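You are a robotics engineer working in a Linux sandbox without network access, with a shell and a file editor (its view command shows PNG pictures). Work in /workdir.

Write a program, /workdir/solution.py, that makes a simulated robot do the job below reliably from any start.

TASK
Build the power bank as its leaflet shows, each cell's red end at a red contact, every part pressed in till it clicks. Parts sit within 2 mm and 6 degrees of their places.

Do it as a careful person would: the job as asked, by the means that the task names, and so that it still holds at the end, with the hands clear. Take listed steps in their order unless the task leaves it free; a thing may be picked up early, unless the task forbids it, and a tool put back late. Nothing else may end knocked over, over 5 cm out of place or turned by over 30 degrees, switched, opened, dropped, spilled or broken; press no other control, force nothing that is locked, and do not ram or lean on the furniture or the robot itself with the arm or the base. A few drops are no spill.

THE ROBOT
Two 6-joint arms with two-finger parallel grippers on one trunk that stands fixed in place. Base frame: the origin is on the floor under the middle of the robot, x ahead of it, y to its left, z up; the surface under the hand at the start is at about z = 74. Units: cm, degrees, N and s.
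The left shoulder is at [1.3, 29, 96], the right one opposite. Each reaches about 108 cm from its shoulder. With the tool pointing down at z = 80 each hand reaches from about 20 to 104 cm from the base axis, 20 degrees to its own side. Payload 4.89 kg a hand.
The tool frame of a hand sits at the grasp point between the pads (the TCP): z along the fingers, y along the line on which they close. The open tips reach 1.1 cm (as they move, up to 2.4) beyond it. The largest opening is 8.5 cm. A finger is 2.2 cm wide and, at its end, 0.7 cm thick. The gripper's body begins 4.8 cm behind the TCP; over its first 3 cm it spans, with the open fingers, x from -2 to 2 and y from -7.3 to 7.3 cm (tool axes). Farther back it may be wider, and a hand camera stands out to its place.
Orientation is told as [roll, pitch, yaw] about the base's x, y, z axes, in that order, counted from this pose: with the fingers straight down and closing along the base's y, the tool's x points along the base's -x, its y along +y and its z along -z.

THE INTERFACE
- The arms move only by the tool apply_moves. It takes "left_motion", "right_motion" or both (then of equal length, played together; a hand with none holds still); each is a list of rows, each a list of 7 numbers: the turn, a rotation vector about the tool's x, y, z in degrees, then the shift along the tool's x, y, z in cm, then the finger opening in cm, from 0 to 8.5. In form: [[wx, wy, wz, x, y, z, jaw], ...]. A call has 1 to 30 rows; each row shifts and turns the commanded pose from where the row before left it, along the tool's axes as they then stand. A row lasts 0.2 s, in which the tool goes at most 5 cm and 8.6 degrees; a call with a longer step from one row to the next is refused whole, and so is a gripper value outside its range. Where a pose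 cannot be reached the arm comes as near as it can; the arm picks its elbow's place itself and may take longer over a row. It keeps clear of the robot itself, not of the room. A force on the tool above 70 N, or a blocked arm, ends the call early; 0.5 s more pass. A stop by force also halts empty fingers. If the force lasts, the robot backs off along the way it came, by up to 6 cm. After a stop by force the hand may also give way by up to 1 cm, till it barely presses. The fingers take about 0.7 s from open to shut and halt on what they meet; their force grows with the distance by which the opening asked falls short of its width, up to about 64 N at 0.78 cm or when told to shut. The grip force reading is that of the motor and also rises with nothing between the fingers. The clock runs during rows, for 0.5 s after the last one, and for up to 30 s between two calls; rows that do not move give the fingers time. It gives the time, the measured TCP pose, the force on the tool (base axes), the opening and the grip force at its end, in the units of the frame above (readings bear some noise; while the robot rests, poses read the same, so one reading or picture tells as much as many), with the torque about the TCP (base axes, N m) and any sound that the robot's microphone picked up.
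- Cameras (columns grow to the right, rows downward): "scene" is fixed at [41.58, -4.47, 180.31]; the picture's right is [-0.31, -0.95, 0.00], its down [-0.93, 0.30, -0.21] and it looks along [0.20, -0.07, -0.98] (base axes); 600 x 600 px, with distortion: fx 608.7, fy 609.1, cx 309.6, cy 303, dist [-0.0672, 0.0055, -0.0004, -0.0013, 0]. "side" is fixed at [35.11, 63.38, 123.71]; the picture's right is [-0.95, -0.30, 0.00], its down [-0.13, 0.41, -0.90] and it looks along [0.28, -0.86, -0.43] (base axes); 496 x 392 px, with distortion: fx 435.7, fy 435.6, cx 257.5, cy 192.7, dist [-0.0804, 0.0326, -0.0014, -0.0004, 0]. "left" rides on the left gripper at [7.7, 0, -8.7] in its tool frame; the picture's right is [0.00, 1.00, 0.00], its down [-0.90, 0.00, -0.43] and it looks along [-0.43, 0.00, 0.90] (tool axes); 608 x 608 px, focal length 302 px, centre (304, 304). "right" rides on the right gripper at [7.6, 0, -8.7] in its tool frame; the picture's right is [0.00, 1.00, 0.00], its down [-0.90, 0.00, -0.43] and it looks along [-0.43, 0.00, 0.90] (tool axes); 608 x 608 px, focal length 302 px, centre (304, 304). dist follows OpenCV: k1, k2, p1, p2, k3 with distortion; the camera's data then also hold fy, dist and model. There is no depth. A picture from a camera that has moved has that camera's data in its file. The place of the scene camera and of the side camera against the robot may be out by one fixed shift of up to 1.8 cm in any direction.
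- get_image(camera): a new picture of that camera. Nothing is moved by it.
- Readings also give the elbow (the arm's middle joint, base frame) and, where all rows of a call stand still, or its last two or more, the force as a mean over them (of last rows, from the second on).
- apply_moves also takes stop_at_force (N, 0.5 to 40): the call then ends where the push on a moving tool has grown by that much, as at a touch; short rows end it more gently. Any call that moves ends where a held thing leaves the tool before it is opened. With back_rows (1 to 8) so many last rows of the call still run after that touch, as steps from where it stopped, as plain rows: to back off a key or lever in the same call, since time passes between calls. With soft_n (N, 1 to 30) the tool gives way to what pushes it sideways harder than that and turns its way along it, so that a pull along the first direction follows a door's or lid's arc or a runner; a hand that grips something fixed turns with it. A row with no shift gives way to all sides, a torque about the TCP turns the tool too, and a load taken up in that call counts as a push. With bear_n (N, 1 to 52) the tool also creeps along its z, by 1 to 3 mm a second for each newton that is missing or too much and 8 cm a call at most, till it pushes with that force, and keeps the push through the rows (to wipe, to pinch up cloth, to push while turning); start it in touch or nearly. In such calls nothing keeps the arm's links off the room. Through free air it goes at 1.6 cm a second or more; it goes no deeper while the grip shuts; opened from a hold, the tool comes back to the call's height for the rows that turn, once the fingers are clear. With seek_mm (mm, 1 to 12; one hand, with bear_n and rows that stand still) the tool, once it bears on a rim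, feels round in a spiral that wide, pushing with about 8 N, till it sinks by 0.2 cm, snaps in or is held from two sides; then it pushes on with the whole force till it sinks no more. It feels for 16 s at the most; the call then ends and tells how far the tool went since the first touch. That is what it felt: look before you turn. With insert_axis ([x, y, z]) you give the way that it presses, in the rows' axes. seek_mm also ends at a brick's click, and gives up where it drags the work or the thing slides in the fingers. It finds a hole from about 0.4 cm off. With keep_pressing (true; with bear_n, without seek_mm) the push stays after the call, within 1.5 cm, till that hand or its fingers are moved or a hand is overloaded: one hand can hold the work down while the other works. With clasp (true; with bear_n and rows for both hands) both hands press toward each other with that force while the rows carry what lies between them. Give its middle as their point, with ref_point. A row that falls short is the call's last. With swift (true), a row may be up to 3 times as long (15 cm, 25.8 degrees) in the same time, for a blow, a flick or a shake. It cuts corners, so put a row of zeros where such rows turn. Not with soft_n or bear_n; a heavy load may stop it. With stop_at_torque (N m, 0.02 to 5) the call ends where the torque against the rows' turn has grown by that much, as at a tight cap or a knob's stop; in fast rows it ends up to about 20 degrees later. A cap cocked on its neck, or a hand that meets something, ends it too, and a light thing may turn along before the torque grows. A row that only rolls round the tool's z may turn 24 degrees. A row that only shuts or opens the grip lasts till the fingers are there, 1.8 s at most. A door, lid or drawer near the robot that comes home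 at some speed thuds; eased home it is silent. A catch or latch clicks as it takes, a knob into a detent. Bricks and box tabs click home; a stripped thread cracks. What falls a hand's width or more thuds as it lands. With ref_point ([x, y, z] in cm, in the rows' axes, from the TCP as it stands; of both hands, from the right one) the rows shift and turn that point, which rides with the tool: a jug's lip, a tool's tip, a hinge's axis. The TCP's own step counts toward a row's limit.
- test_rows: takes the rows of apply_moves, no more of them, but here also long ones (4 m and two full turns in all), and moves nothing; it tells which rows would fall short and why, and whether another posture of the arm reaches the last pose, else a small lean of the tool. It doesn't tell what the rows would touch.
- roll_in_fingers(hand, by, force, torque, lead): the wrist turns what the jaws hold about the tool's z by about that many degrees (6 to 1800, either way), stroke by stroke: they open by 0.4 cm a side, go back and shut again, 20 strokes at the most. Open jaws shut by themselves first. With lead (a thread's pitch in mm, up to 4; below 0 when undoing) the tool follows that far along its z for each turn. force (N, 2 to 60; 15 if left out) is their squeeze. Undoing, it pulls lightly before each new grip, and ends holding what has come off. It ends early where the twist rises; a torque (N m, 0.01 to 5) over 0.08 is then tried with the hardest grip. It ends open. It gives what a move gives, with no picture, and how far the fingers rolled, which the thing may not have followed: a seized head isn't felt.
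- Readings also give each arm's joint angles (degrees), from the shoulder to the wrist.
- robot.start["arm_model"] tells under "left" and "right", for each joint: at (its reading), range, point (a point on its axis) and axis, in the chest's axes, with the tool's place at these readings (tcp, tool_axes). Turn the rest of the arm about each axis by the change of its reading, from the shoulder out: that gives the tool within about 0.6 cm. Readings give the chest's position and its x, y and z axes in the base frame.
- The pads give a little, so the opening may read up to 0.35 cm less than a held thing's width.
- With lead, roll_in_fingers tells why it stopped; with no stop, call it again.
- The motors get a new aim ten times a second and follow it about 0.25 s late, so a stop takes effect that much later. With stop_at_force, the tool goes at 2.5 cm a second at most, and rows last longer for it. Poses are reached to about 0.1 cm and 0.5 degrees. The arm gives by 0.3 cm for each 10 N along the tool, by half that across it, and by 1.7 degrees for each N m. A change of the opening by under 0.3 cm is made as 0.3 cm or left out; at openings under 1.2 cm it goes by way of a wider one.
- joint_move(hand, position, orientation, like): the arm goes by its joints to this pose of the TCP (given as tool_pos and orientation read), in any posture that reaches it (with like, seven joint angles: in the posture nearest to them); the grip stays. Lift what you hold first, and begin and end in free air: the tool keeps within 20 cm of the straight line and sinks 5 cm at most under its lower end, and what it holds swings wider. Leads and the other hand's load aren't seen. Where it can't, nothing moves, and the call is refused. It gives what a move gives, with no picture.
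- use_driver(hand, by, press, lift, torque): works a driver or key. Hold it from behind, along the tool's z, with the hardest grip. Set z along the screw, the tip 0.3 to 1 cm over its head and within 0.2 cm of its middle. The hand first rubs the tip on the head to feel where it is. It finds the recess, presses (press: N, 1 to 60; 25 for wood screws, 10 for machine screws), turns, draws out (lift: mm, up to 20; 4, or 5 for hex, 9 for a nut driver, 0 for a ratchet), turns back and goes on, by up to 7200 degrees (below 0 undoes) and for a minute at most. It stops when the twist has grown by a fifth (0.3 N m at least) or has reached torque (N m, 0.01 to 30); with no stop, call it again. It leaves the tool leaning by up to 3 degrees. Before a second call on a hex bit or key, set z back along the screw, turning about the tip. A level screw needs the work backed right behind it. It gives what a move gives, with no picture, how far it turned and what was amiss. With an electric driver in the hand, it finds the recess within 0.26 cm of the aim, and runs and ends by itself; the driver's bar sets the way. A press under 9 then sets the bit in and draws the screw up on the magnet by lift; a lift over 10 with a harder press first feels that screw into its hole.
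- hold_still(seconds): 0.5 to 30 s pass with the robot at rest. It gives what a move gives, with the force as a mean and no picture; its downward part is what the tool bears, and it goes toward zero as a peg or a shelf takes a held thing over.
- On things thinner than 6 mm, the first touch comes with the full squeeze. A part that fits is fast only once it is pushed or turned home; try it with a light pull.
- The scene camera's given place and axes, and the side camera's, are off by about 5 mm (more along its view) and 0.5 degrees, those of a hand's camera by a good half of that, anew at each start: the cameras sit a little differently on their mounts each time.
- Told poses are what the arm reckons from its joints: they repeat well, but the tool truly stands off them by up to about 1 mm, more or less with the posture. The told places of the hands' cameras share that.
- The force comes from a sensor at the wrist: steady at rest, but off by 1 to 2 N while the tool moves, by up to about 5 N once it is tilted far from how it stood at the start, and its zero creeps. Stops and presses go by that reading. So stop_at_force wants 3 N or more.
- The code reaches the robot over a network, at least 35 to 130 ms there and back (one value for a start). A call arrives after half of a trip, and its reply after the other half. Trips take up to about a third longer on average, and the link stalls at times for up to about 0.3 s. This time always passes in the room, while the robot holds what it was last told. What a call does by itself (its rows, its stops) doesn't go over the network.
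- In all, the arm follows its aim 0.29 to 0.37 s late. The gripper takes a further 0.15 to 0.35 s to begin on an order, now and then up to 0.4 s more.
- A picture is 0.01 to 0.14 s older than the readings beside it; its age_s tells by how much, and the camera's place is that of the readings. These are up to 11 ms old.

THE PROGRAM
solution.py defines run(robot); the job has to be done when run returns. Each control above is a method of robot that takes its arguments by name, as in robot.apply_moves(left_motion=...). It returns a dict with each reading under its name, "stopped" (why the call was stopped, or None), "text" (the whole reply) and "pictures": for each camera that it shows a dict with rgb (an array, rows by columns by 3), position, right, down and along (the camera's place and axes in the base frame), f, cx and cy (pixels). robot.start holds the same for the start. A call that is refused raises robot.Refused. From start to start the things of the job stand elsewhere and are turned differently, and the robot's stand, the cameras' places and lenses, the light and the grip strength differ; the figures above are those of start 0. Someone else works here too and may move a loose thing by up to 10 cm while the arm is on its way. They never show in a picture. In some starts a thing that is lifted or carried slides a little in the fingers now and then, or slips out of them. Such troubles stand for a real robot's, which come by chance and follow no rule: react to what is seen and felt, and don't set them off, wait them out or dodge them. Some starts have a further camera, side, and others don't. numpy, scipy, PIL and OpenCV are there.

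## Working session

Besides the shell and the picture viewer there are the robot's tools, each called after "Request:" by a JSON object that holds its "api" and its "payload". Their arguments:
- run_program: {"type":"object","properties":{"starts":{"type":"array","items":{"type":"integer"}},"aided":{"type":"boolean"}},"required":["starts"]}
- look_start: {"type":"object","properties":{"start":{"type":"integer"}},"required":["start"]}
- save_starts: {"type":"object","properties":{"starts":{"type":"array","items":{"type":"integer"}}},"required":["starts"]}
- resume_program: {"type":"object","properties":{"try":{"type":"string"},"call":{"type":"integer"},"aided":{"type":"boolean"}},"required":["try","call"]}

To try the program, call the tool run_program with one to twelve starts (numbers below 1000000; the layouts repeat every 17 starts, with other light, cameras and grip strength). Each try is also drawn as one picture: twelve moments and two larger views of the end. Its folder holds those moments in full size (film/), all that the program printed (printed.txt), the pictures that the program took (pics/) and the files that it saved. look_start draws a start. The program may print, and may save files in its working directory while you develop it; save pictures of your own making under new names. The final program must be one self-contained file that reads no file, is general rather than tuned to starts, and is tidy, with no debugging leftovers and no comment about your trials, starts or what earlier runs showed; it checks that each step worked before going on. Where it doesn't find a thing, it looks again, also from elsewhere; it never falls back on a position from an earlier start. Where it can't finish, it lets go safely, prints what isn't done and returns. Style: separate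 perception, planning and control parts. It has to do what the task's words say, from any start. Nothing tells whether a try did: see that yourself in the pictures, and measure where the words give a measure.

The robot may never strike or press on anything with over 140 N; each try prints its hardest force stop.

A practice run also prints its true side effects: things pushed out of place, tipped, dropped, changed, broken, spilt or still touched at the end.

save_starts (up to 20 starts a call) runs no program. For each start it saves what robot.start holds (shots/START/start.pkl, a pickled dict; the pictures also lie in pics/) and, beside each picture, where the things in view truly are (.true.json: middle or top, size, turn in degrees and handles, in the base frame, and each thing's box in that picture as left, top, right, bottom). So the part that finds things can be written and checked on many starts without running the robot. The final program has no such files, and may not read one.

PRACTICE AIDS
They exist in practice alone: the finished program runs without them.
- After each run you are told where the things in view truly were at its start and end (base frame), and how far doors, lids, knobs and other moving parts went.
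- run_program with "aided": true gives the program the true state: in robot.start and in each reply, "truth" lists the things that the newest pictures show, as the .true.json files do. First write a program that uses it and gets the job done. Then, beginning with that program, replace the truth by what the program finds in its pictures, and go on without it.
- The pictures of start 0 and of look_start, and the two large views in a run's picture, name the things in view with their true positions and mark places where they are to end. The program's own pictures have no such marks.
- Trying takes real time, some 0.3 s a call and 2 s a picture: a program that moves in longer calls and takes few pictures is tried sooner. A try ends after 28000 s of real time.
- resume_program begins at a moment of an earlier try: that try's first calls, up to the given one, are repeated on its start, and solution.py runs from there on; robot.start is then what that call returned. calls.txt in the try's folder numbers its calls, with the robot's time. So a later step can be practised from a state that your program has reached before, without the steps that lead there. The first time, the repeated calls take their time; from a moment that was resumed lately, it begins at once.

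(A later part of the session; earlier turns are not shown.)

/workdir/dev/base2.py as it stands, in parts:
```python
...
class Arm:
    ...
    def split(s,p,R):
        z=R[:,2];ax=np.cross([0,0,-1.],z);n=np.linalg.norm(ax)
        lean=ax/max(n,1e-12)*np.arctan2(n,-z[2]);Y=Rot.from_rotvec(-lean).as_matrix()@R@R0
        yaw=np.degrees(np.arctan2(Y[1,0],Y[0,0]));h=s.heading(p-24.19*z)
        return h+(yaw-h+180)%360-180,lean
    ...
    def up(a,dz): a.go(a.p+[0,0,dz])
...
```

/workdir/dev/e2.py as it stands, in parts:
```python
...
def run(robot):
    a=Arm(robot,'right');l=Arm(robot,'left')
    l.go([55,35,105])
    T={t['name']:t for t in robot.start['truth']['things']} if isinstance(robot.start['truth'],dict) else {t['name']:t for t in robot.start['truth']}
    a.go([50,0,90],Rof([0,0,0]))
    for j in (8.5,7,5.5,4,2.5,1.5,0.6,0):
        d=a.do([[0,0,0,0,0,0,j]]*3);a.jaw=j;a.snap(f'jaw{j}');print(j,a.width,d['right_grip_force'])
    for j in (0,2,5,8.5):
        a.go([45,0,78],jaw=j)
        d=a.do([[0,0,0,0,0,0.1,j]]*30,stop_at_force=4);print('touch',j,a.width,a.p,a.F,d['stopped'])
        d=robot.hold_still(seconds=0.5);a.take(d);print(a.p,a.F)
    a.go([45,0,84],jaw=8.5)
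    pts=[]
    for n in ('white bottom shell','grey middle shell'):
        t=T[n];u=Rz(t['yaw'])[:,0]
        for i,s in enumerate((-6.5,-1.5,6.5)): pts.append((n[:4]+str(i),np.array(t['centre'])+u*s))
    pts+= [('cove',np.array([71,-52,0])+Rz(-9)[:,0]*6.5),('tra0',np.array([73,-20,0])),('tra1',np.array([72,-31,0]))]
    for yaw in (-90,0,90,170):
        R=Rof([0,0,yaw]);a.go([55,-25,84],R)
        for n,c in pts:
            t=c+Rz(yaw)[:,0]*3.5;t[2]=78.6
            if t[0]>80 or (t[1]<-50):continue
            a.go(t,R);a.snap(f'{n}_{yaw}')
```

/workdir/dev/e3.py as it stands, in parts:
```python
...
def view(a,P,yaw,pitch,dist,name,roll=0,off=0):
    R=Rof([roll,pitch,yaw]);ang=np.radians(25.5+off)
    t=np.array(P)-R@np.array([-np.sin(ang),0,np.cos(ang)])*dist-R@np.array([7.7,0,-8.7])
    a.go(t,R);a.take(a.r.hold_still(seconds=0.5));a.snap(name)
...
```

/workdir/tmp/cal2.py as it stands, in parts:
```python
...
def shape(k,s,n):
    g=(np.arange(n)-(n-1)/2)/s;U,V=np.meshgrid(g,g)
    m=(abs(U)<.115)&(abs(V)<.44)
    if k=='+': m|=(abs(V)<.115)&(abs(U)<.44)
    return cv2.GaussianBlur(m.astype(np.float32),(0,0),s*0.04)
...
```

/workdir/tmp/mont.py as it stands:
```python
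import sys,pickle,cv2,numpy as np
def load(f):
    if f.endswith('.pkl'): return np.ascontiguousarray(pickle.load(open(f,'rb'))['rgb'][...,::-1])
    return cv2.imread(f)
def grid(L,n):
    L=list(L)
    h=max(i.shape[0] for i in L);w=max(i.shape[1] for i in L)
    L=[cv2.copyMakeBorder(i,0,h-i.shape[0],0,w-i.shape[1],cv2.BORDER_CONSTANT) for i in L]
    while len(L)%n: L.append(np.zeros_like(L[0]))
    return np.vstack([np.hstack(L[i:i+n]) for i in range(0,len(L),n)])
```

```bash
cd /workdir
cd tmp; grep hold_still ../runs/014_start16/calls.txt; python -c "
from mont import *
L=[cv2.resize(load(f'../runs/014_start16/{n}.pkl')[250:400,229:379],None,fx=3,fy=3,interpolation=cv2.INTER_CUBIC) for n in ('fusein0','fuseover1','fuseset1','dispover','dispin','coverin','paneheld','paneover','panelaid','buttonheld','buttonover','buttonin')]
cv2.imwrite('a.png',np.clip(grid(L,4)*1.4,0,255).astype(np.uint8))"
```

```text
184 253.1 s hold_still
333 442.9 s hold_still
387 497.4 s hold_still
438 540.1 s hold_still
490 605.2 s hold_still
557 674.7 s hold_still
594 710.6 s hold_still
608 725.6 s hold_still
```

View /workdir/tmp/a.png

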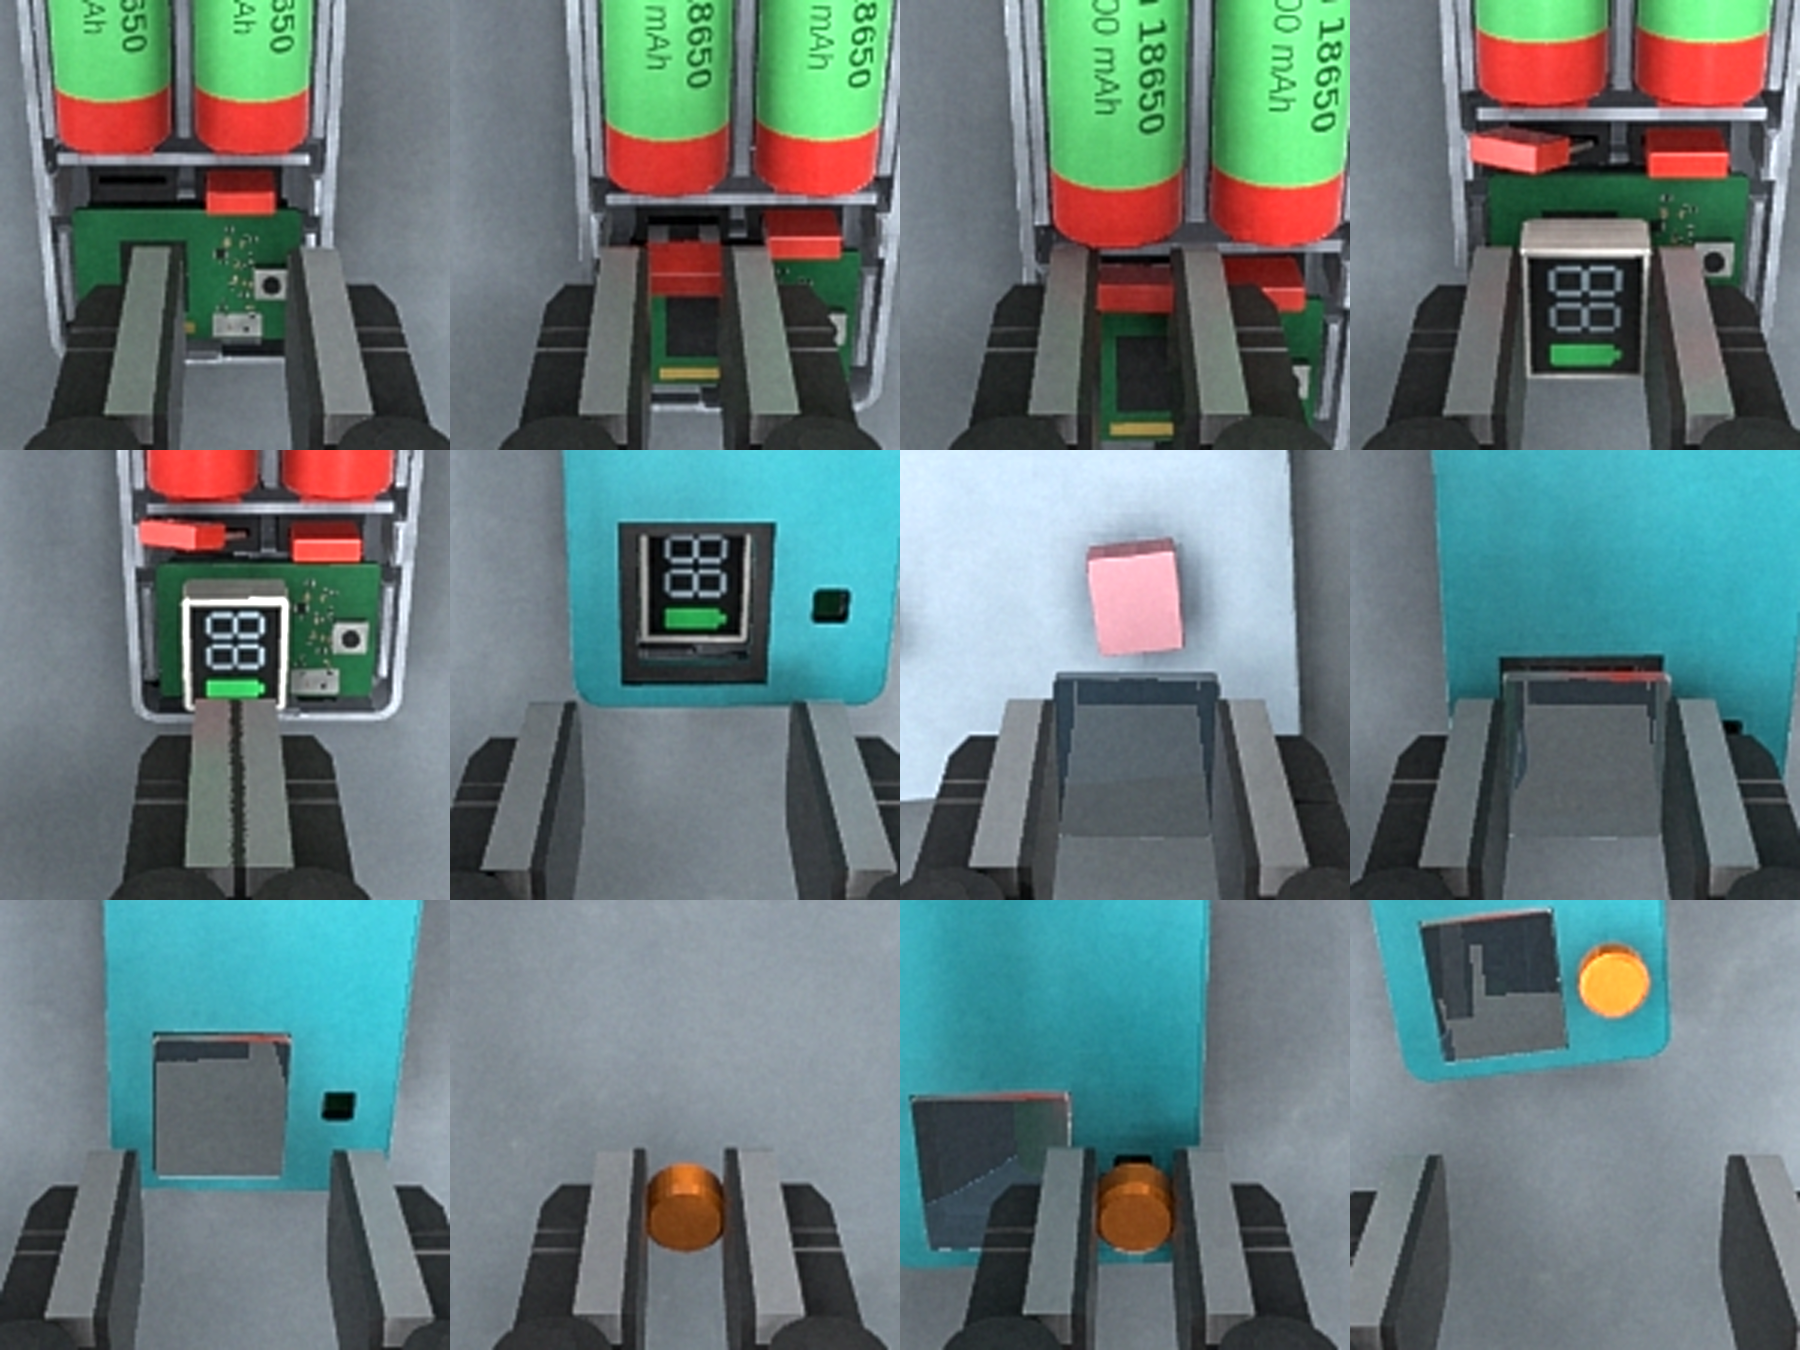

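```bash
cd /workdir/tmp
python - <<'E'
import glob,pickle,numpy as np
from scipy.spatial.transform import Rotation as Rot
np.set_printoptions(precision=3,suppress=True,linewidth=150)
o=[]
for f in sorted(glob.glob('../runs/014_start16/*.pkl')+glob.glob('../runs/008_start16/*.pkl')):
    p=pickle.load(open(f,'rb'));M=np.array([p['right'],p['down'],p['along']]).T
    o.append(np.r_[p['R'].T@(np.array(p['position'])-p['tcp']),Rot.from_matrix(p['R'].T@M).as_rotvec(degrees=True)])
o=np.array(o);print(o.mean(0),o.std(0),np.abs(o-np.median(o,0)).max(0));print({k:v for k,v in p.items() if k not in('rgb','truth')})
E
```

```text
[  7.687   0.009  -8.662 -19.975 -19.949  88.333] [0.019 0.015 0.018 0.036 0.041 0.033] [0.044 0.036 0.042 0.071 0.125 0.076]
{'position': array([46.4 , -9.44, 90.35]), 'right': array([0.998, 0.07 , 0.001]), 'down': array([ 0.063, -0.9  ,  0.432]), 'along': array([ 0.031, -0.431, -0.902]), 'f': 302.4, 'cx': 304.0, 'cy': 304.0, 'age_s': 0.027, 'tcp': array([ 46.92, -17.16,  81.69]), 'R': array([[-0.07 ,  0.998,  0.   ],
       [ 0.998,  0.07 , -0.002],
       [-0.002, -0.   , -1.   ]]), 'width': 2.32}
```

```bash
cd /workdir; cat > dev/p1_model.py <<'E'
"""Builds the power bank in the order of its leaflet.

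Model       the parts' shapes, colours and seats, and the shape of the hand
Perception  finds parts by their colours and measures them by their edges
Planning    chooses the building site, viewpoints, grasps and the arm
Control     moves the arms, sets and presses each part and checks it

Lengths are in cm, angles in degrees, forces in N. A pose is a 4x4 matrix. A part's
x axis points to the bank's port end and its z axis up. A hand's pose has its
origin at the TCP, z from the fingertips to the wrist, y along the line on which
the fingers close and x away from the camera.
"""
from dataclasses import dataclass, field
from itertools import product

import cv2
import numpy as np
from scipy.ndimage import map_coordinates, maximum_filter1d
from scipy.spatial.transform import Rotation


# ======================================================================== Model

def frame(x=0.0, y=0.0, z=0.0, yaw=0.0, pitch=0.0, roll=0.0):
    pose = np.eye(4)
    pose[:3, :3] = Rotation.from_euler("xyz", [roll, pitch, yaw], degrees=True).as_matrix()
    pose[:3, 3] = x, y, z
    return pose


def twist(motion):
    """The pose of a shift followed by a rotation vector."""
    pose = np.eye(4)
    pose[:3, :3] = Rotation.from_rotvec(motion[3:6], degrees=True).as_matrix()
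    pose[:3, 3] = motion[:3]
    return pose


def untwist(pose):
    return np.r_[pose[:3, 3], Rotation.from_matrix(pose[:3, :3]).as_rotvec(degrees=True)]


def inverse(pose):
    return np.linalg.inv(pose)


def carry(pose, points):
    return np.asarray(points, float) @ pose[:3, :3].T + pose[:3, 3]


def yaw_of(pose):
    return np.degrees(np.arctan2(pose[1, 0], pose[0, 0]))


def pitch_of(pose):
    return -np.degrees(np.arcsin(np.clip(pose[2, 0], -1, 1)))


def levelled(pose):
    return frame(*pose[:3, 3], yaw_of(pose))


def raised(pose, height):
    return frame(z=height) @ pose


def apart(a, b):
    """The horizontal distance between two poses."""
    return np.linalg.norm(a[:2, 3] - b[:2, 3])


def wrapped(angle):
    return (angle + 180) % 360 - 180


def lattice(xs, ys, zs):
    return np.array(list(product(*(np.atleast_1d(v) for v in (xs, ys, zs)))), float)


def rounded(half_x, half_y, radius, zs):
    """The corners of a box with round upright edges."""
    turn = np.radians(np.arange(0, 91, 22.5))
    arc = np.c_[half_x + radius * (np.cos(turn) - 1), half_y + radius * (np.sin(turn) - 1)]
    return np.array([[*(point * sign), z] for point in arc for sign in product((-1, 1), repeat=2)
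                     for z in np.atleast_1d(zs)])


def ring(radius, heights):
    turn = np.radians(np.arange(0, 360, 11.25))
    return np.array([[radius * np.cos(a), radius * np.sin(a), z] for a in turn for z in heights])


def barrel(radius, ends):
    return ring(radius, ends)[:, [2, 0, 1]]


def block(xs, ys, zs):
    """A box as its lowest and highest corner."""
    return np.sort(np.array([xs, ys, zs], float), axis=1).T


# Mixes of red, green and blue that are higher inside a patch than around it.
LIGHT, DARK = (1 / 3, 1 / 3, 1 / 3), (-1 / 3, -1 / 3, -1 / 3)
RED, GREEN, TEAL = (1, -1, 0), (-1, 1, 0), (-1, 0.5, 0.5)
YELLOW, ORANGE, NOT_TEAL = (0.5, 0.5, -1), (1, 0, -1), (1, -0.5, -0.5)


@dataclass(eq=False)
class Patch:
    """A convex body or mark whose outline can be seen; `along` keeps the edges of one axis only."""
    points: np.ndarray
    tint: tuple
    along: int = None
    weight: float = 1.0


@dataclass(eq=False)
class Part:
    name: str
    half: tuple                 # half its length and width
    top: float                  # its highest level above its origin
    rests: tuple                # heights above the table at which its origin is looked for
    signature: list             # (colour, points that have it); the first point is the anchor
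    patches: list
    walls: list = field(default_factory=list)       # boxes that hide its own marks
    turns: tuple = (0,)         # yaws under which it is the same part
    tip_level: float = 0.3      # level of the fingertips on it in a grasp
    grip_shift: float = 0.0     # place of the fingers along it in a grasp
    squeeze: float = 0.35
    margin: float = 1.2         # how much wider than it the fingers open

    @property
    def width(self):
        return 2 * self.half[1]


BAY_Y, BAY_X = 1.11, (-5.72, 1.39)


def shell(name, floor, rim, tone, extra, **grasp):
    """A shell with four bays, their marks at the level `floor`, and its rim at the level `rim`."""
    plus, minus, dividers = (-3.32, 3.79), (-8.12, -1.015), ((-2.29, -2.03), (4.81, 5.01))
    patches = [Patch(lattice((9.11, 9.3), (-2, 2), rim), LIGHT, 1),
               Patch(lattice((-9.3, -9.11), (-2, 2), rim), LIGHT, 1),
               Patch(lattice((-8.8, -2.5), (-0.1, 0.1), rim), LIGHT, 0),
               Patch(lattice((-1.8, 4.6), (-0.1, 0.1), rim), LIGHT, 0)]
    patches += [Patch(lattice(xs, (-2, 2), rim + 0.29), LIGHT, 1) for xs in dividers]
    walls = [block(xs, (-2.12, 2.12), (0, rim + 0.28)) for xs in dividers]
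    walls += [block((-9.1, 4.8), (-0.1, 0.1), (0, rim - 0.01))]
    for side in (-1, 1):
        ys = side * BAY_Y
        patches += [Patch(lattice((-7.5, 4.7), (side * 2.12, side * 2.55), rim), LIGHT, 0),
                    Patch(lattice((6.2, 8.8), (side * 2.36, side * 2.55), rim), LIGHT, 0)]
        patches += [Patch(lattice((x - 0.115, x + 0.115), (ys - 0.44, ys + 0.44), floor), DARK, weight=2)
                    for x in minus]
        for x in plus:
            patches += [Patch(lattice((x - 0.115, x + 0.115), (ys - 0.44, ys + 0.44), floor), RED, weight=2),
                        Patch(lattice((x - 0.44, x + 0.44), (ys - 0.115, ys + 0.115), floor), RED, weight=2)]
        walls += [block((-9.3, 9.3), (side * 2.12, side * 2.55), (0, rim - 0.01)),
                  block((side * 9.11, side * 9.3), (-2.55, 2.55), (0, rim - 0.01))]
    signature = [("reddish", lattice(plus[::-1], (BAY_Y, -BAY_Y), floor)),
                 ("plain", lattice((-6.5, -4.6, 0.5, 2.5), (-BAY_Y, BAY_Y), floor)),
                 ("plain", lattice((-4.6, 2.5), (-3.3, 3.3), rim)),
                 (tone, lattice((-6.5, -4.6, 0.5, 2.5), (-BAY_Y, BAY_Y), floor))]
    return Part(name, (9.3, 2.55), rim + 0.3, (0.0,), signature, patches + extra, walls, margin=1.8, **grasp)


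WHITE = shell("white bottom shell", 0.26, 1.2, "any", [], tip_level=0.3)

FUSE_X, FUSE_Y = 5.5, 0.9
SLOTS = [Patch(lattice((FUSE_X - 0.075, FUSE_X + 0.075), (y - 0.57, y + 0.57), 1.94), DARK, weight=3)
         for y in (-FUSE_Y, FUSE_Y)]
GREY = shell("grey middle shell", 1.17, 2.08, "any", SLOTS, tip_level=0.9)

CELL = Part(
    "cell", (3.25, 0.92), 0.92, (0.92, 1.4),
    [("red", lattice((2.7, 2.45, 2.95), (0, -0.4, 0.4), 0.75)),
     ("green", lattice((-2.8, -1.6, -0.4, 0.8, 1.7), (-0.45, 0, 0.45), 0.75)),
     ("green", lattice((-2.8, -2.2), (-0.45, 0, 0.45), 0.75))],
    [Patch(barrel(0.92, (-3.22, 2.15)), GREEN), Patch(barrel(0.92, (2.15, 3.2)), RED)],
    tip_level=-0.22, squeeze=0.4, margin=1.1)

TORCH = Part(
    "torch module", (1.4, 1.1), 0.9, (1.3, 0.3),
    [("yellow", lattice(1.07, (0, -0.55, 0.55), 0.9)),
     ("light", lattice((-0.8, -0.4, 0.0), (-0.5, 0, 0.5), 0.9)),
     ("not yellow", lattice((-0.8, -0.2, 2.0), (-0.5, 0.5), 0.9)),
     ("not green", lattice((-0.8, 0.5), (-0.5, 0.5), 0.9))],
    [Patch(lattice((-1.12, 0.32), (-0.82, 0.82), 0.9), LIGHT),
     Patch(lattice((0.75, 1.39), (-0.92, 0.92), 0.9), YELLOW)],
    tip_level=0.45)

BOARD = Part(
    "control board", (1.35, 2.0), 1.1, (1.3, 0.3),
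    [("green", np.r_[lattice(-1.05, (0, -1.6, -0.8), 0.78), lattice((-0.3, 0.5), (-1.6, 0.35), 0.78)]),
     ("not green", lattice((-0.35, 0.35), (-0.85, -0.35), 0.78)),
     ("not green", np.r_[lattice((-2.0, 2.0), (-1, 1), 0.78), lattice(0, (-2.6, 2.6), 0.78)]),
     ("dark", lattice((-0.35, 0.35), (-0.85, -0.35), 0.78)),
     ("yellowish", lattice(1.09, (-1.0, -0.6, -0.2), 0.78))],
    [Patch(rounded(1.35, 2.0, 0.1, (0.65, 0.78)), GREEN),
     Patch(lattice((-0.75, 0.75), (-1.2, 0.0), 0.78), RED),
     Patch(lattice((0.98, 1.2), (-1.32, 0.1), 0.78), ORANGE)],
    tip_level=0.5)

FUSE = Part(
    "fuse", (0.2, 0.55), 1.6, (0.6,),
    [("red", lattice(0, (0, -0.3, 0.3), (1.4, 1.55))),
     ("not red", np.r_[lattice((-0.95, 0.95), (-0.4, 0.4), 1.3), lattice(0, (-1.2, 1.2), 1.3)]),
     ("not green", lattice((-1.3, 0, 1.3), (-1.3, 0, 1.3), 1.3))],
    [Patch(lattice((-0.2, 0.2), (-0.55, 0.55), (0.95, 1.6)), RED)],
    turns=(0, 180), tip_level=1.3, grip_shift=0.5, squeeze=0.8)

DISPLAY = Part(
    "display", (1.1, 0.9), 0.9, (1.3, 0.3),
    [("green", lattice(0.65, (-0.05, -0.3, 0.2), 0.9)),
     ("not green", np.r_[lattice((-0.5, 0.0, 1.3), (-0.4, 0.4), 0.9), lattice(0.65, (-1, 1), 0.9)]),
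     ("dim", lattice((-0.75, -0.35, 0.05), (-0.55, 0, 0.55), 0.9))],
    [Patch(lattice((-0.99, 0.99), (-0.79, 0.79), 0.9), DARK),
     Patch(lattice((0.47, 0.84), (-0.5, 0.4), 0.9), GREEN)],
    tip_level=0.5)

PORT_X, WINDOW_Y, BUTTON_Y = 7.52, -0.6, 1.5
COVER = Part(
    "top cover", (9.3, 2.55), 1.3, (0.0,),
    [("teal", np.r_[lattice(-8.4, (0, -1.8, 1.8), 1.3), lattice((-4, 0, 5.3), (-1.9, 1.9), 1.3)]),
     ("teal", lattice((6.6, 8.5), 1.9, 1.3)),
     ("not teal", lattice((7.0, 8.0), (-1.1, -0.1), 1.3)),
     ("not teal", np.r_[lattice(-10.5, (-1, 1), 1.3), lattice((-7, 7), (-3.8, 3.8), 0.6)])],
    [Patch(rounded(9.3, 2.55, 0.6, (0.0, 1.3)), TEAL),
     Patch(lattice((PORT_X - 1.37, PORT_X + 1.37), (WINDOW_Y - 1.17, WINDOW_Y + 1.17), 1.3), NOT_TEAL, weight=2),
     Patch(lattice((PORT_X - 0.275, PORT_X + 0.275), (BUTTON_Y - 0.275, BUTTON_Y + 0.275), 1.3), NOT_TEAL,
           weight=2)],
    tip_level=0.4, margin=1.8)

PANE = Part(
    "window pane", (1.35, 1.15), 0.3, (1.3, 0.3),
    [("smoked", lattice((0, -0.95, 0.95), (0, -0.75, 0.75), 0.3)),
     ("pale", np.r_[lattice((-2.4, 2.4), (-0.8, 0.8), 0.3), lattice((-1, 1), (-2.2, 2.2), 0.3)])],
    [Patch(lattice((-1.35, 1.35), (-1.15, 1.15), (0.0, 0.3)), DARK)],
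    turns=(0, 180), tip_level=0.05)

BUTTON = Part(
    "power button", (0.6, 0.6), 1.2, (0.0, 0.5),
    [("orange", lattice((0, -0.25, 0.25), (0, -0.25, 0.25), 1.1)),
     ("not orange", ring(1.3, [0.9])[::4])],
    [Patch(np.r_[ring(0.6, (0.55, 1.1)), ring(0.525, [1.2])], ORANGE)],
    turns=tuple(range(0, 360, 30)), tip_level=0.75)


def fingertip(opening):
    """How far the fingertips reach beyond the TCP."""
    return float(np.interp(opening, [0, 2, 3.5, 5, 6.8, 8.5], [2.4, 2.42, 2.33, 2.12, 1.7, 1.09]))


def hand_blocks(opening):
    """Boxes around the fingers, their links and the gripper's body, in the hand's frame."""
    gap, tip = opening / 2, -fingertip(opening)
    blocks = [block((-2.4, 2.4), (-8, 8), (4.0, 9))]
    for side in (-1, 1):
        blocks += [block((-1.2, 1.2), (side * (gap - 0.08), side * (gap + 0.8)), (tip - 0.08, 5)),
                   block((-1.5, 1.5), (side * gap, side * (gap + 1.6)), (tip + 1.5, 5)),
                   block((-2.0, 2.0), (side * gap, side * (gap + 5)), (tip + 3.6, 5))]
    return blocks
E
cat > dev/p2_perception.py <<'E'


# =================================================================== Perception

class Eye:
    """What is known about one hand camera: the table's colour in it and the error of its mount."""

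    def __init__(self):
        self.white = None
        self.correction = np.eye(4)


def ramp(value, low, high):
    return np.clip((value - low) / (high - low), 0, 1)


class View:
    """One picture of a hand camera, with colours relative to the table's."""

    def __init__(self, picture, eye, hand, opening):
        self.eye, self.hand = eye, hand
        left, _, right = np.linalg.svd(np.array([picture[k] for k in ("right", "down", "along")], float).T)
        self.told = frame(*picture["position"])
        self.told[:3, :3] = left @ right
        self.focal, self.centre = picture["f"], np.array([picture["cx"], picture["cy"]]) - 0.5
        self.rgb = picture["rgb"].astype(np.float32) + 8
        if eye.white is None:
            eye.white = np.median(self.rgb[:len(self.rgb) // 2].reshape(-1, 3), axis=0)
        self.image = self.rgb / eye.white
        self.hand_solids = [(hand, box) for box in hand_blocks(opening)]
        self.maps = {}

    @property
    def camera(self):
        return self.told @ self.eye.correction

    def project(self, points, nudge=np.eye(4)):
        local = carry(inverse(self.camera @ nudge), points)
        return self.focal * local[..., :2] / np.maximum(local[..., 2:], 0.1) + self.centre

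    def cast(self, pixels, level):
        """Where the rays through these pixels meet a level plane."""
        camera = self.camera
        rays = np.c_[(pixels - self.centre) / self.focal, np.ones(len(pixels))] @ camera[:3, :3].T
        return camera[:3, 3] + rays * (level - camera[2, 3]) / np.minimum(rays[:, 2:], -0.05)

    def sees(self, points, solids=()):
        """Which points lie in the picture and behind neither the hand nor one of the solids."""
        pixels = self.project(points)
        seen = np.all((pixels > 3) & (pixels < np.array(self.image.shape[1::-1]) - 4), axis=-1)
        for pose, box in [*self.hand_solids, *solids]:
            back = inverse(pose)
            origin = carry(back, self.camera[:3, 3])
            ray = carry(back, points) - origin
            ray[np.abs(ray) < 1e-9] = 1e-9
            first, second = (box[0] - origin) / ray, (box[1] - origin) / ray
            enter, leave = np.minimum(first, second).max(-1), np.maximum(first, second).min(-1)
            seen &= ~((enter < leave) & (enter < 1) & (leave > 0))
        return seen

    def tinted(self, tint):
        if tint not in self.maps:
            self.maps[tint] = cv2.GaussianBlur(self.image @ np.float32(tint), (0, 0), 0.6)
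        return self.maps[tint]

    def colour(self, name):
        """How much each pixel has this colour, from 0 to 1."""
        if name.startswith("not "):
            return 1 - self.colour(name[4:])
        if name not in self.maps:
            smooth = cv2.GaussianBlur(self.image, (0, 0), 0.6)
            r, b = (np.log(smooth[..., k] / smooth[..., 1]) for k in (0, 2))
            shine = np.log(smooth.mean(-1))
            plain = ramp(np.maximum(abs(r), abs(b)), 0.3, 0.15)
            self.maps.update(
                any=np.ones_like(r), plain=plain,
                red=ramp(r, 0.4, 0.7) * ramp(b, -0.6, -0.4),
                reddish=ramp(r, 0.1, 0.3) * ramp(b, -0.6, -0.4),
                green=ramp(r, -0.15, -0.35) * ramp(b, -0.1, -0.25),
                teal=ramp(r, -0.25, -0.5) * ramp(b, -0.25, -0.12),
                orange=ramp(r, 0.25, 0.45) * ramp(b, -0.4, -0.6),
                yellow=ramp(b, -0.35, -0.65) * ramp(r, -0.15, 0.0) * ramp(r, 0.55, 0.4),
                yellowish=ramp(b, -0.2, -0.4) * ramp(r, -0.45, -0.2),
                light=ramp(shine, 0.0, 0.3), dark=ramp(shine, -0.1, -0.4), dim=ramp(shine, 0.3, 0.0),
                pale=plain * ramp(shine, 0.0, 0.25),
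                smoked=ramp(shine, 0.25, 0.0) * ramp(r, -0.25, -0.12) * ramp(r, 0.6, 0.4) * ramp(b, -0.3, -0.15))
        return self.maps[name]

    def read(self, layer, points):
        """The values of a picture-sized layer at points of the room."""
        pixels = np.rint(self.project(points)).astype(int)
        return layer[np.clip(pixels[..., 1], 0, layer.shape[0] - 1), np.clip(pixels[..., 0], 0, layer.shape[1] - 1)]


def spot(view, part, table, allowed):
    """Rough poses of a part in one view as (score, pose), best first.

    `allowed` tells for points of the room whether the part may be there.
    """
    colour, points = part.signature[0]
    anchor = points[0]
    rows, columns = np.nonzero(view.colour(colour) > 0.5)
    yaws = np.arange(0, 360 / len(part.turns), min(15, 25 / part.half[0] // 1))
    spins = np.array([frame(yaw=yaw)[:3, :3] for yaw in yaws])
    found = []
    for rest in part.rests:
        places = view.cast(np.c_[columns, rows].astype(float), table + rest + anchor[2])
        places = places[allowed(places) & view.sees(places)]
        pitch = np.clip(part.half[1] / 5, 0.15, 0.2 if anchor[1] else 0.5)
        places = places[np.unique(np.rint(places[:, :2] / pitch), axis=0, return_index=True)[1]]
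        pairs = lattice(np.arange(len(places)), np.arange(len(yaws)), 0).astype(int) if len(places) < 2 else \
            np.indices((len(places), len(yaws))).reshape(2, -1).T
        score = np.ones(len(pairs))
        for colour, points in part.signature:
            offsets = np.einsum("kij,nj->kni", spins, points - anchor)
            score *= view.read(view.colour(colour), places[pairs[:, 0], None] + offsets[pairs[:, 1]]).mean(-1)
            pairs, score = pairs[score > 0.15], score[score > 0.15]
        origins = places[pairs[:, 0]] - (spins @ anchor)[pairs[:, 1]]
        found.append(np.c_[score, origins, yaws[pairs[:, 1]]])
    found, results = np.concatenate(found), []
    while len(found):
        best = found[np.argmax(found[:, 0] - 0.01 * (found[:, 3] != table + part.rests[0]))]
        near = np.linalg.norm(found[:, 1:3] - best[1:3], axis=1) < max(1.5, min(part.half) * 1.5)
        turn = wrapped((found[:, 4] - best[4]) * len(part.turns)) / len(part.turns)
        crest = near & (found[:, 0] > 0.9 * best[0]) & (abs(turn) < 40) & (found[:, 3] == best[3])
        results.append((best[0], frame(*found[crest, 1:4].mean(0), best[4] + turn[crest].mean())))
        found = found[~near]
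    return results


class Outline:
    """Points on the edges of a part that one view should show, with the picture's contrast across them."""
    SPACING, STEP = 3.0, 0.5

    def __init__(self, view, part, pose, solids, reach):
        self.view, self.reach = view, reach
        pieces = [self.trace(pose, patch, index) for index, patch in enumerate(part.patches)]
        points, normals, patches = (np.concatenate(column) for column in zip(*pieces))
        seen = view.sees(carry(pose, points), [*solids, *((pose, wall) for wall in part.walls)])
        self.points, self.normals, self.patch = points[seen], normals[seen], patches[seen]
        self.pixels = view.project(carry(pose, self.points))
        self.weight = np.array([patch.weight for patch in part.patches])[self.patch]
        self.offsets = np.arange(-reach, reach + 0.01, self.STEP)
        self.drop = np.zeros((len(self.points), len(self.offsets)))
        for tint in {patch.tint for patch in part.patches}:
            own = np.array([patch.tint == tint for patch in part.patches])[self.patch]
            self.drop[own] = self.profile(view.tinted(tint), own)
        self.contrast = np.maximum(self.drop, 0) / (np.abs(self.drop) + 0.06)

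    def trace(self, pose, patch, index):
        pixels = self.view.project(carry(pose, patch.points))
        hull = cv2.convexHull(np.float32(pixels), returnPoints=False)[:, 0]
        start, span = patch.points[hull], patch.points[np.roll(hull, -1)] - patch.points[hull]
        run = pixels[np.roll(hull, -1)] - pixels[hull]
        length = np.maximum(np.linalg.norm(run, axis=1), 1e-6)
        normal = np.c_[run[:, 1], -run[:, 0]] / length[:, None]
        if patch.along is not None:
            length = length * (np.abs(span).argmax(1) == patch.along)
        ends = np.cumsum(np.minimum(length, 600))
        stations = np.arange(self.SPACING / 2, ends[-1], self.SPACING)
        edge = np.searchsorted(ends, stations)
        share = 1 - (ends[edge] - stations) / np.minimum(length[edge], 600)
        return start[edge] + span[edge] * share[:, None], normal[edge], np.full(len(edge), index)

    def profile(self, layer, own):
        """How much the layer falls outward, at each offset from the points."""
        pixels, normals = self.pixels[own, None, None], self.normals[own, None, None]
        across = np.arange(-self.reach - 1, self.reach + 1.01, self.STEP)[:, None, None]
        spots = pixels + normals * across + normals[..., ::-1] * [-1, 1] * np.array([[-1], [0], [1]])
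        values = map_coordinates(layer, [spots[..., 1], spots[..., 0]], order=1, mode="nearest").mean(-1)
        return values[:, :-4] - values[:, 4:]

    def outward(self, pose, nudge=np.eye(4)):
        """How far the points lie outward of where they were traced, with the part at this pose."""
        return np.sum((self.view.project(carry(pose, self.points), nudge) - self.pixels) * self.normals, axis=1)

    def edges(self):
        """For each point the offset of the nearest clear edge and how far it can be trusted."""
        index = np.argmax(self.drop * np.exp(-(self.offsets / self.reach) ** 2), axis=1)
        index = np.clip(index, 1, len(self.offsets) - 2)
        rows = np.arange(len(index))
        for _ in range(2):
            before, here, after = (self.drop[rows, index + k] for k in (-1, 0, 1))
            index = np.clip(index + (after > here) - ((before > here) & (after <= here)), 1, len(self.offsets) - 2)
        before, here, after = (self.drop[rows, index + k] for k in (-1, 0, 1))
        peak = (here >= before) & (here >= after)
        fine = 0.5 * (after - before) / np.maximum(2 * here - before - after, 1e-9) * peak
        return self.offsets[index] + fine * self.STEP, peak * self.contrast[rows, index] ** 2 * self.weight

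    def support(self):
        """The share of the outline that the picture bears out."""
        if len(self.points) < 8:
            return 0.0
        offset, trust = self.edges()
        return float(np.sum(np.sqrt(trust * self.weight) * ramp(abs(offset), 2.0, 1.0)) / self.weight.sum())


def lock_on(view, part, pose, solids, shift, turn):
    """The pose within `shift` and `turn` of the given one whose outline meets the most edges."""
    scale = view.focal / np.linalg.norm(view.camera[:3, 3] - pose[:3, 3])
    radius = np.hypot(*part.half)
    grain = max(1.0, shift * scale / 12)
    reach = np.ceil(1.3 * scale * (shift + radius * np.radians(turn)) + 2)
    outline = Outline(view, part, pose, solids, reach)
    if len(outline.points) < 8:
        return pose
    keep = slice(None, None, len(outline.points) // 400 + 1)
    slopes = np.array([outline.outward(pose @ frame(*step)) / 0.01
                       for step in ((0.01, 0, 0, 0), (0, 0.01, 0, 0), (0, 0, 0, 0.01))])[:, keep]
    shifts = np.linspace(-shift, shift, 2 * int(np.ceil(shift * scale / grain)) + 1)
    turns = np.linspace(-turn, turn, 2 * int(np.ceil(np.radians(turn) * radius * scale / grain / 1.5)) + 1)
    strength = np.maximum(outline.drop, 0) / (np.abs(outline.drop) + 0.2) * outline.weight[:, None]
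    strength = maximum_filter1d(strength[keep], 2 * int(grain) + 1, axis=1)
    trials = lattice(shifts, shifts, turns)
    index = np.clip(np.rint((trials @ slopes + reach) / Outline.STEP).astype(int), 0, strength.shape[1] - 1)
    votes = strength[np.arange(len(strength)), index].sum(1)
    x, y, yaw = trials[np.argmax(votes * (1 - 0.03 * np.sum((trials / [shift, shift, turn + 1e-6]) ** 2, axis=1)))]
    return pose @ frame(x, y, 0, yaw)


def adjust(outlines, pose, prior, spread, mount_spread=None):
    """The pose that lays the outlines on their edges, given a prior with this spread along its six axes.

    With `mount_spread` the camera's mount is corrected too. Each patch may be a little larger or smaller.
    """
    spread = np.r_[spread, mount_spread if mount_spread is not None else []]
    offset, trust = (np.concatenate(column) for column in zip(*(outline.edges() for outline in outlines)))
    patch = np.concatenate([outline.patch for outline in outlines])
    growth = np.eye(patch.max() + 1)[patch]

    def outward(motion):
        nudge = twist(motion[6:]) if len(motion) > 6 else np.eye(4)
        return np.concatenate([outline.outward(pose @ twist(motion), nudge) for outline in outlines])

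    count = len(spread)
    start = outward(np.zeros(count))
    slopes = np.c_[np.array([(outward(0.01 * axis) - start) / 0.01 for axis in np.eye(count)]).T, growth]
    stiffness = 1 / np.r_[spread, np.full(growth.shape[1], 0.5)] ** 2
    strain = np.zeros(len(stiffness))
    strain[:6] = untwist(inverse(prior) @ pose)
    if count > 6:
        strain[6:12] = untwist(outlines[0].view.eye.correction)
    step = np.zeros(len(stiffness))
    for tolerance in (50, 4, 2, 1, 0.7, 0.5, 0.5):
        weight = 0.5 * trust / (1 + ((offset - start - slopes @ step) / tolerance) ** 2)
        normal = slopes.T @ (slopes * weight[:, None]) + np.diag(stiffness)
        step = np.linalg.solve(normal, slopes.T @ (weight * (offset - start)) - stiffness * strain)
    if count > 6:
        outlines[0].view.eye.correction = outlines[0].view.eye.correction @ twist(step[6:12])
    return pose @ twist(step)


def measure(part, sightings, prior, spread, mount_spread=None):
    """Fits one pose to several (view, rough pose, solids); returns it and the support in each view."""
    pose, poses = sightings[0][1], [rough for _, rough, _ in sightings]
    for reach in (3.5, 3.0, 2.5, 2.5):
        outlines = [Outline(view, part, at, solids, reach) for (view, _, solids), at in zip(sightings, poses)]
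        if sum(len(outline.points) for outline in outlines) < 8:
            return pose, [0.0] * len(sightings)
        pose = adjust(outlines, pose, prior, spread, mount_spread)
        poses = [pose] * len(sightings)
    return pose, [Outline(view, part, pose, solids, 2.5).support() for view, _, solids in sightings]
E
cat > tmp/pt.py <<'E'
import sys,pickle,glob,time,importlib.util
src=open('/workdir/dev/p1_model.py').read()+open('/workdir/dev/p2_perception.py').read()
open('/workdir/tmp/_pp.py','w').write(src)
from _pp import *
from mont import grid
np.set_printoptions(precision=2,suppress=True,linewidth=170)
CAL=np.array([0.096,-0.049,0.137,-0.139,0.157,-0.017])
EY={}
def eye(s,h):
    if (s,h) not in EY:
        e=Eye();EY[s,h]=e;mk(pickle.load(open(f'/workdir/runs/007_start{s}/sv_{h}0.pkl','rb')),e)
        if (s,h)==(16,'r'): e.correction=twist(np.r_[CAL[3:],CAL[:3]])
    return EY[s,h]
def mk(p,e):
    H=frame(*p['tcp']);H[:3,:3]=p['R']@np.diag([-1,1,-1]);v=View(p,e,H,p['width']);v.truth=p['truth'];return v
def V(f,h='r'):
    f='/workdir/runs/'+f+'.pkl';s=int(f.split('start')[1].split('/')[0]);return mk(pickle.load(open(f,'rb')),eye(s,h))
NAMES={WHITE:'white bottom',GREY:'grey middle',CELL:'lithium',TORCH:'torch',BOARD:'control',FUSE:'fuse',DISPLAY:'charge',COVER:'top cover',PANE:'pane',BUTTON:'button'}
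def truths(v,part):
    return [frame(t['centre'][0],t['centre'][1],t['centre'][2] if part is CELL else t['centre'][2]-t['size'][2]/2,t['yaw']) for t in v.truth if NAMES[part] in t['name']]
def draw(v,part,pose,solids=(),zoom=None,size=600,gain=110):
    o=Outline(v,part,pose,solids,2.5);off,tr=o.edges()
    P=o.pixels if len(o.pixels) else np.array([[304,304.]])
    c=(P.max(0)+P.min(0))/2;z=zoom or size/((P.max(0)-P.min(0)).max()+24)
    A=np.array([[z,0,size/2-z*c[0]],[0,z,size/2-z*c[1]]])
    im=cv2.warpAffine(np.clip((v.image[...,::-1]*gain),0,255).astype(np.uint8),A,(size,size),flags=cv2.INTER_CUBIC)
    for p,n,f,t in zip(o.pixels,o.normals,off,tr):
        a=A@[*p,1];b=A@[*(p+n*f),1]
        if t>0.1: cv2.line(im,tuple(int(x*8) for x in a),tuple(int(x*8) for x in b),(0,255,255),1,cv2.LINE_AA,3)
        cv2.circle(im,tuple(int(x*8) for x in a),9,(255,0,255) if t>0.1 else (255,100,0),-1,cv2.LINE_AA,3)
    return im
def fmt(T): return f'({T[0,3]:.2f},{T[1,3]:.2f},{T[2,3]:.2f}) y{yaw_of(T):.1f} p{pitch_of(T):.1f}'
E
cd tmp; cat > t1.py <<'E'
from pt import *
for s in (4,9,12,16):
  for part in NAMES:
    out=[];t0=time.time()
    for n in ('r0','r1','l0','l1'):
        v=V(f'007_start{s}/sv_{n}',n[0]);T=truths(v,part)
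        R=spot(v,part,74,lambda p:(p[:,0]<{4:83,9:85,12:83,16:82}[s])&(p[:,1]<25))
        o=[]
        for sc,p in R[:8 if part is CELL else 3]:
            d=[apart(p,t) for t in T]
            if d and min(d)<1.5: t=T[np.argmin(d)];k=len(part.turns);o.append(f'{sc:.2f}[{min(d):.1f},{wrapped((yaw_of(p)-yaw_of(t))*k)/k:.0f}]')
            else:o.append(f'X{sc:.2f}({p[0,3]:.0f},{p[1,3]:.0f})')
        out.append(' '.join(o))
    print(s,part.name[:7],f'{time.time()-t0:.1f}s',' | '.join(out))
E
python t1.py
```

```text
4 white b 0.8s X1.00(43,-18) 1.00[0.5,-0] X0.50(46,-13) | X0.50(66,-14) 0.50[0.4,2] X0.50(77,-18) | X1.00(60,-14) X0.53(43,-19) X0.50(38,-16) | X0.68(77,-17) X0.50(80,7) X0.44(76,-10)
4 grey mi 0.7s 1.00[0.6,-0] X1.00(60,-13) X0.50(38,-15) | X0.50(66,-15) X0.50(59,-13) X0.50(76,-20) | X1.00(60,-13) X0.53(77,7) 0.52[0.2,-20] | X0.63(77,-16) X0.50(80,7) X0.47(76,-9)
4 cell 0.2s  |  | 1.00[0.5,1] 1.00[0.3,0] 1.00[0.4,0] X1.00(71,3) 0.99[0.4,-6] 0.87[0.4,2] X0.48(68,2) X0.47(68,4) | 1.00[0.1,0] 1.00[0.1,1] 1.00[0.2,0] X1.00(71,2) 1.00[0.2,2] X0.94(78,3) X0.53(69,2) X0.44(68,4)Traceback (most recent call last):
  File "/workdir/tmp/t1.py", line 7, in <module>
    R=spot(v,part,74,lambda p:(p[:,0]<{4:83,9:85,12:83,16:82}[s])&(p[:,1]<25))
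  File "/workdir/tmp/_pp.py", line 379, in spot
    score *= view.read(view.colour(colour), places[pairs[:, 0], None] + offsets[pairs[:, 1]]).mean(-1)
                                                   ~~~~~^^^^^^
IndexError: too many indices for array: array is 1-dimensional, but 2 were indexed
```

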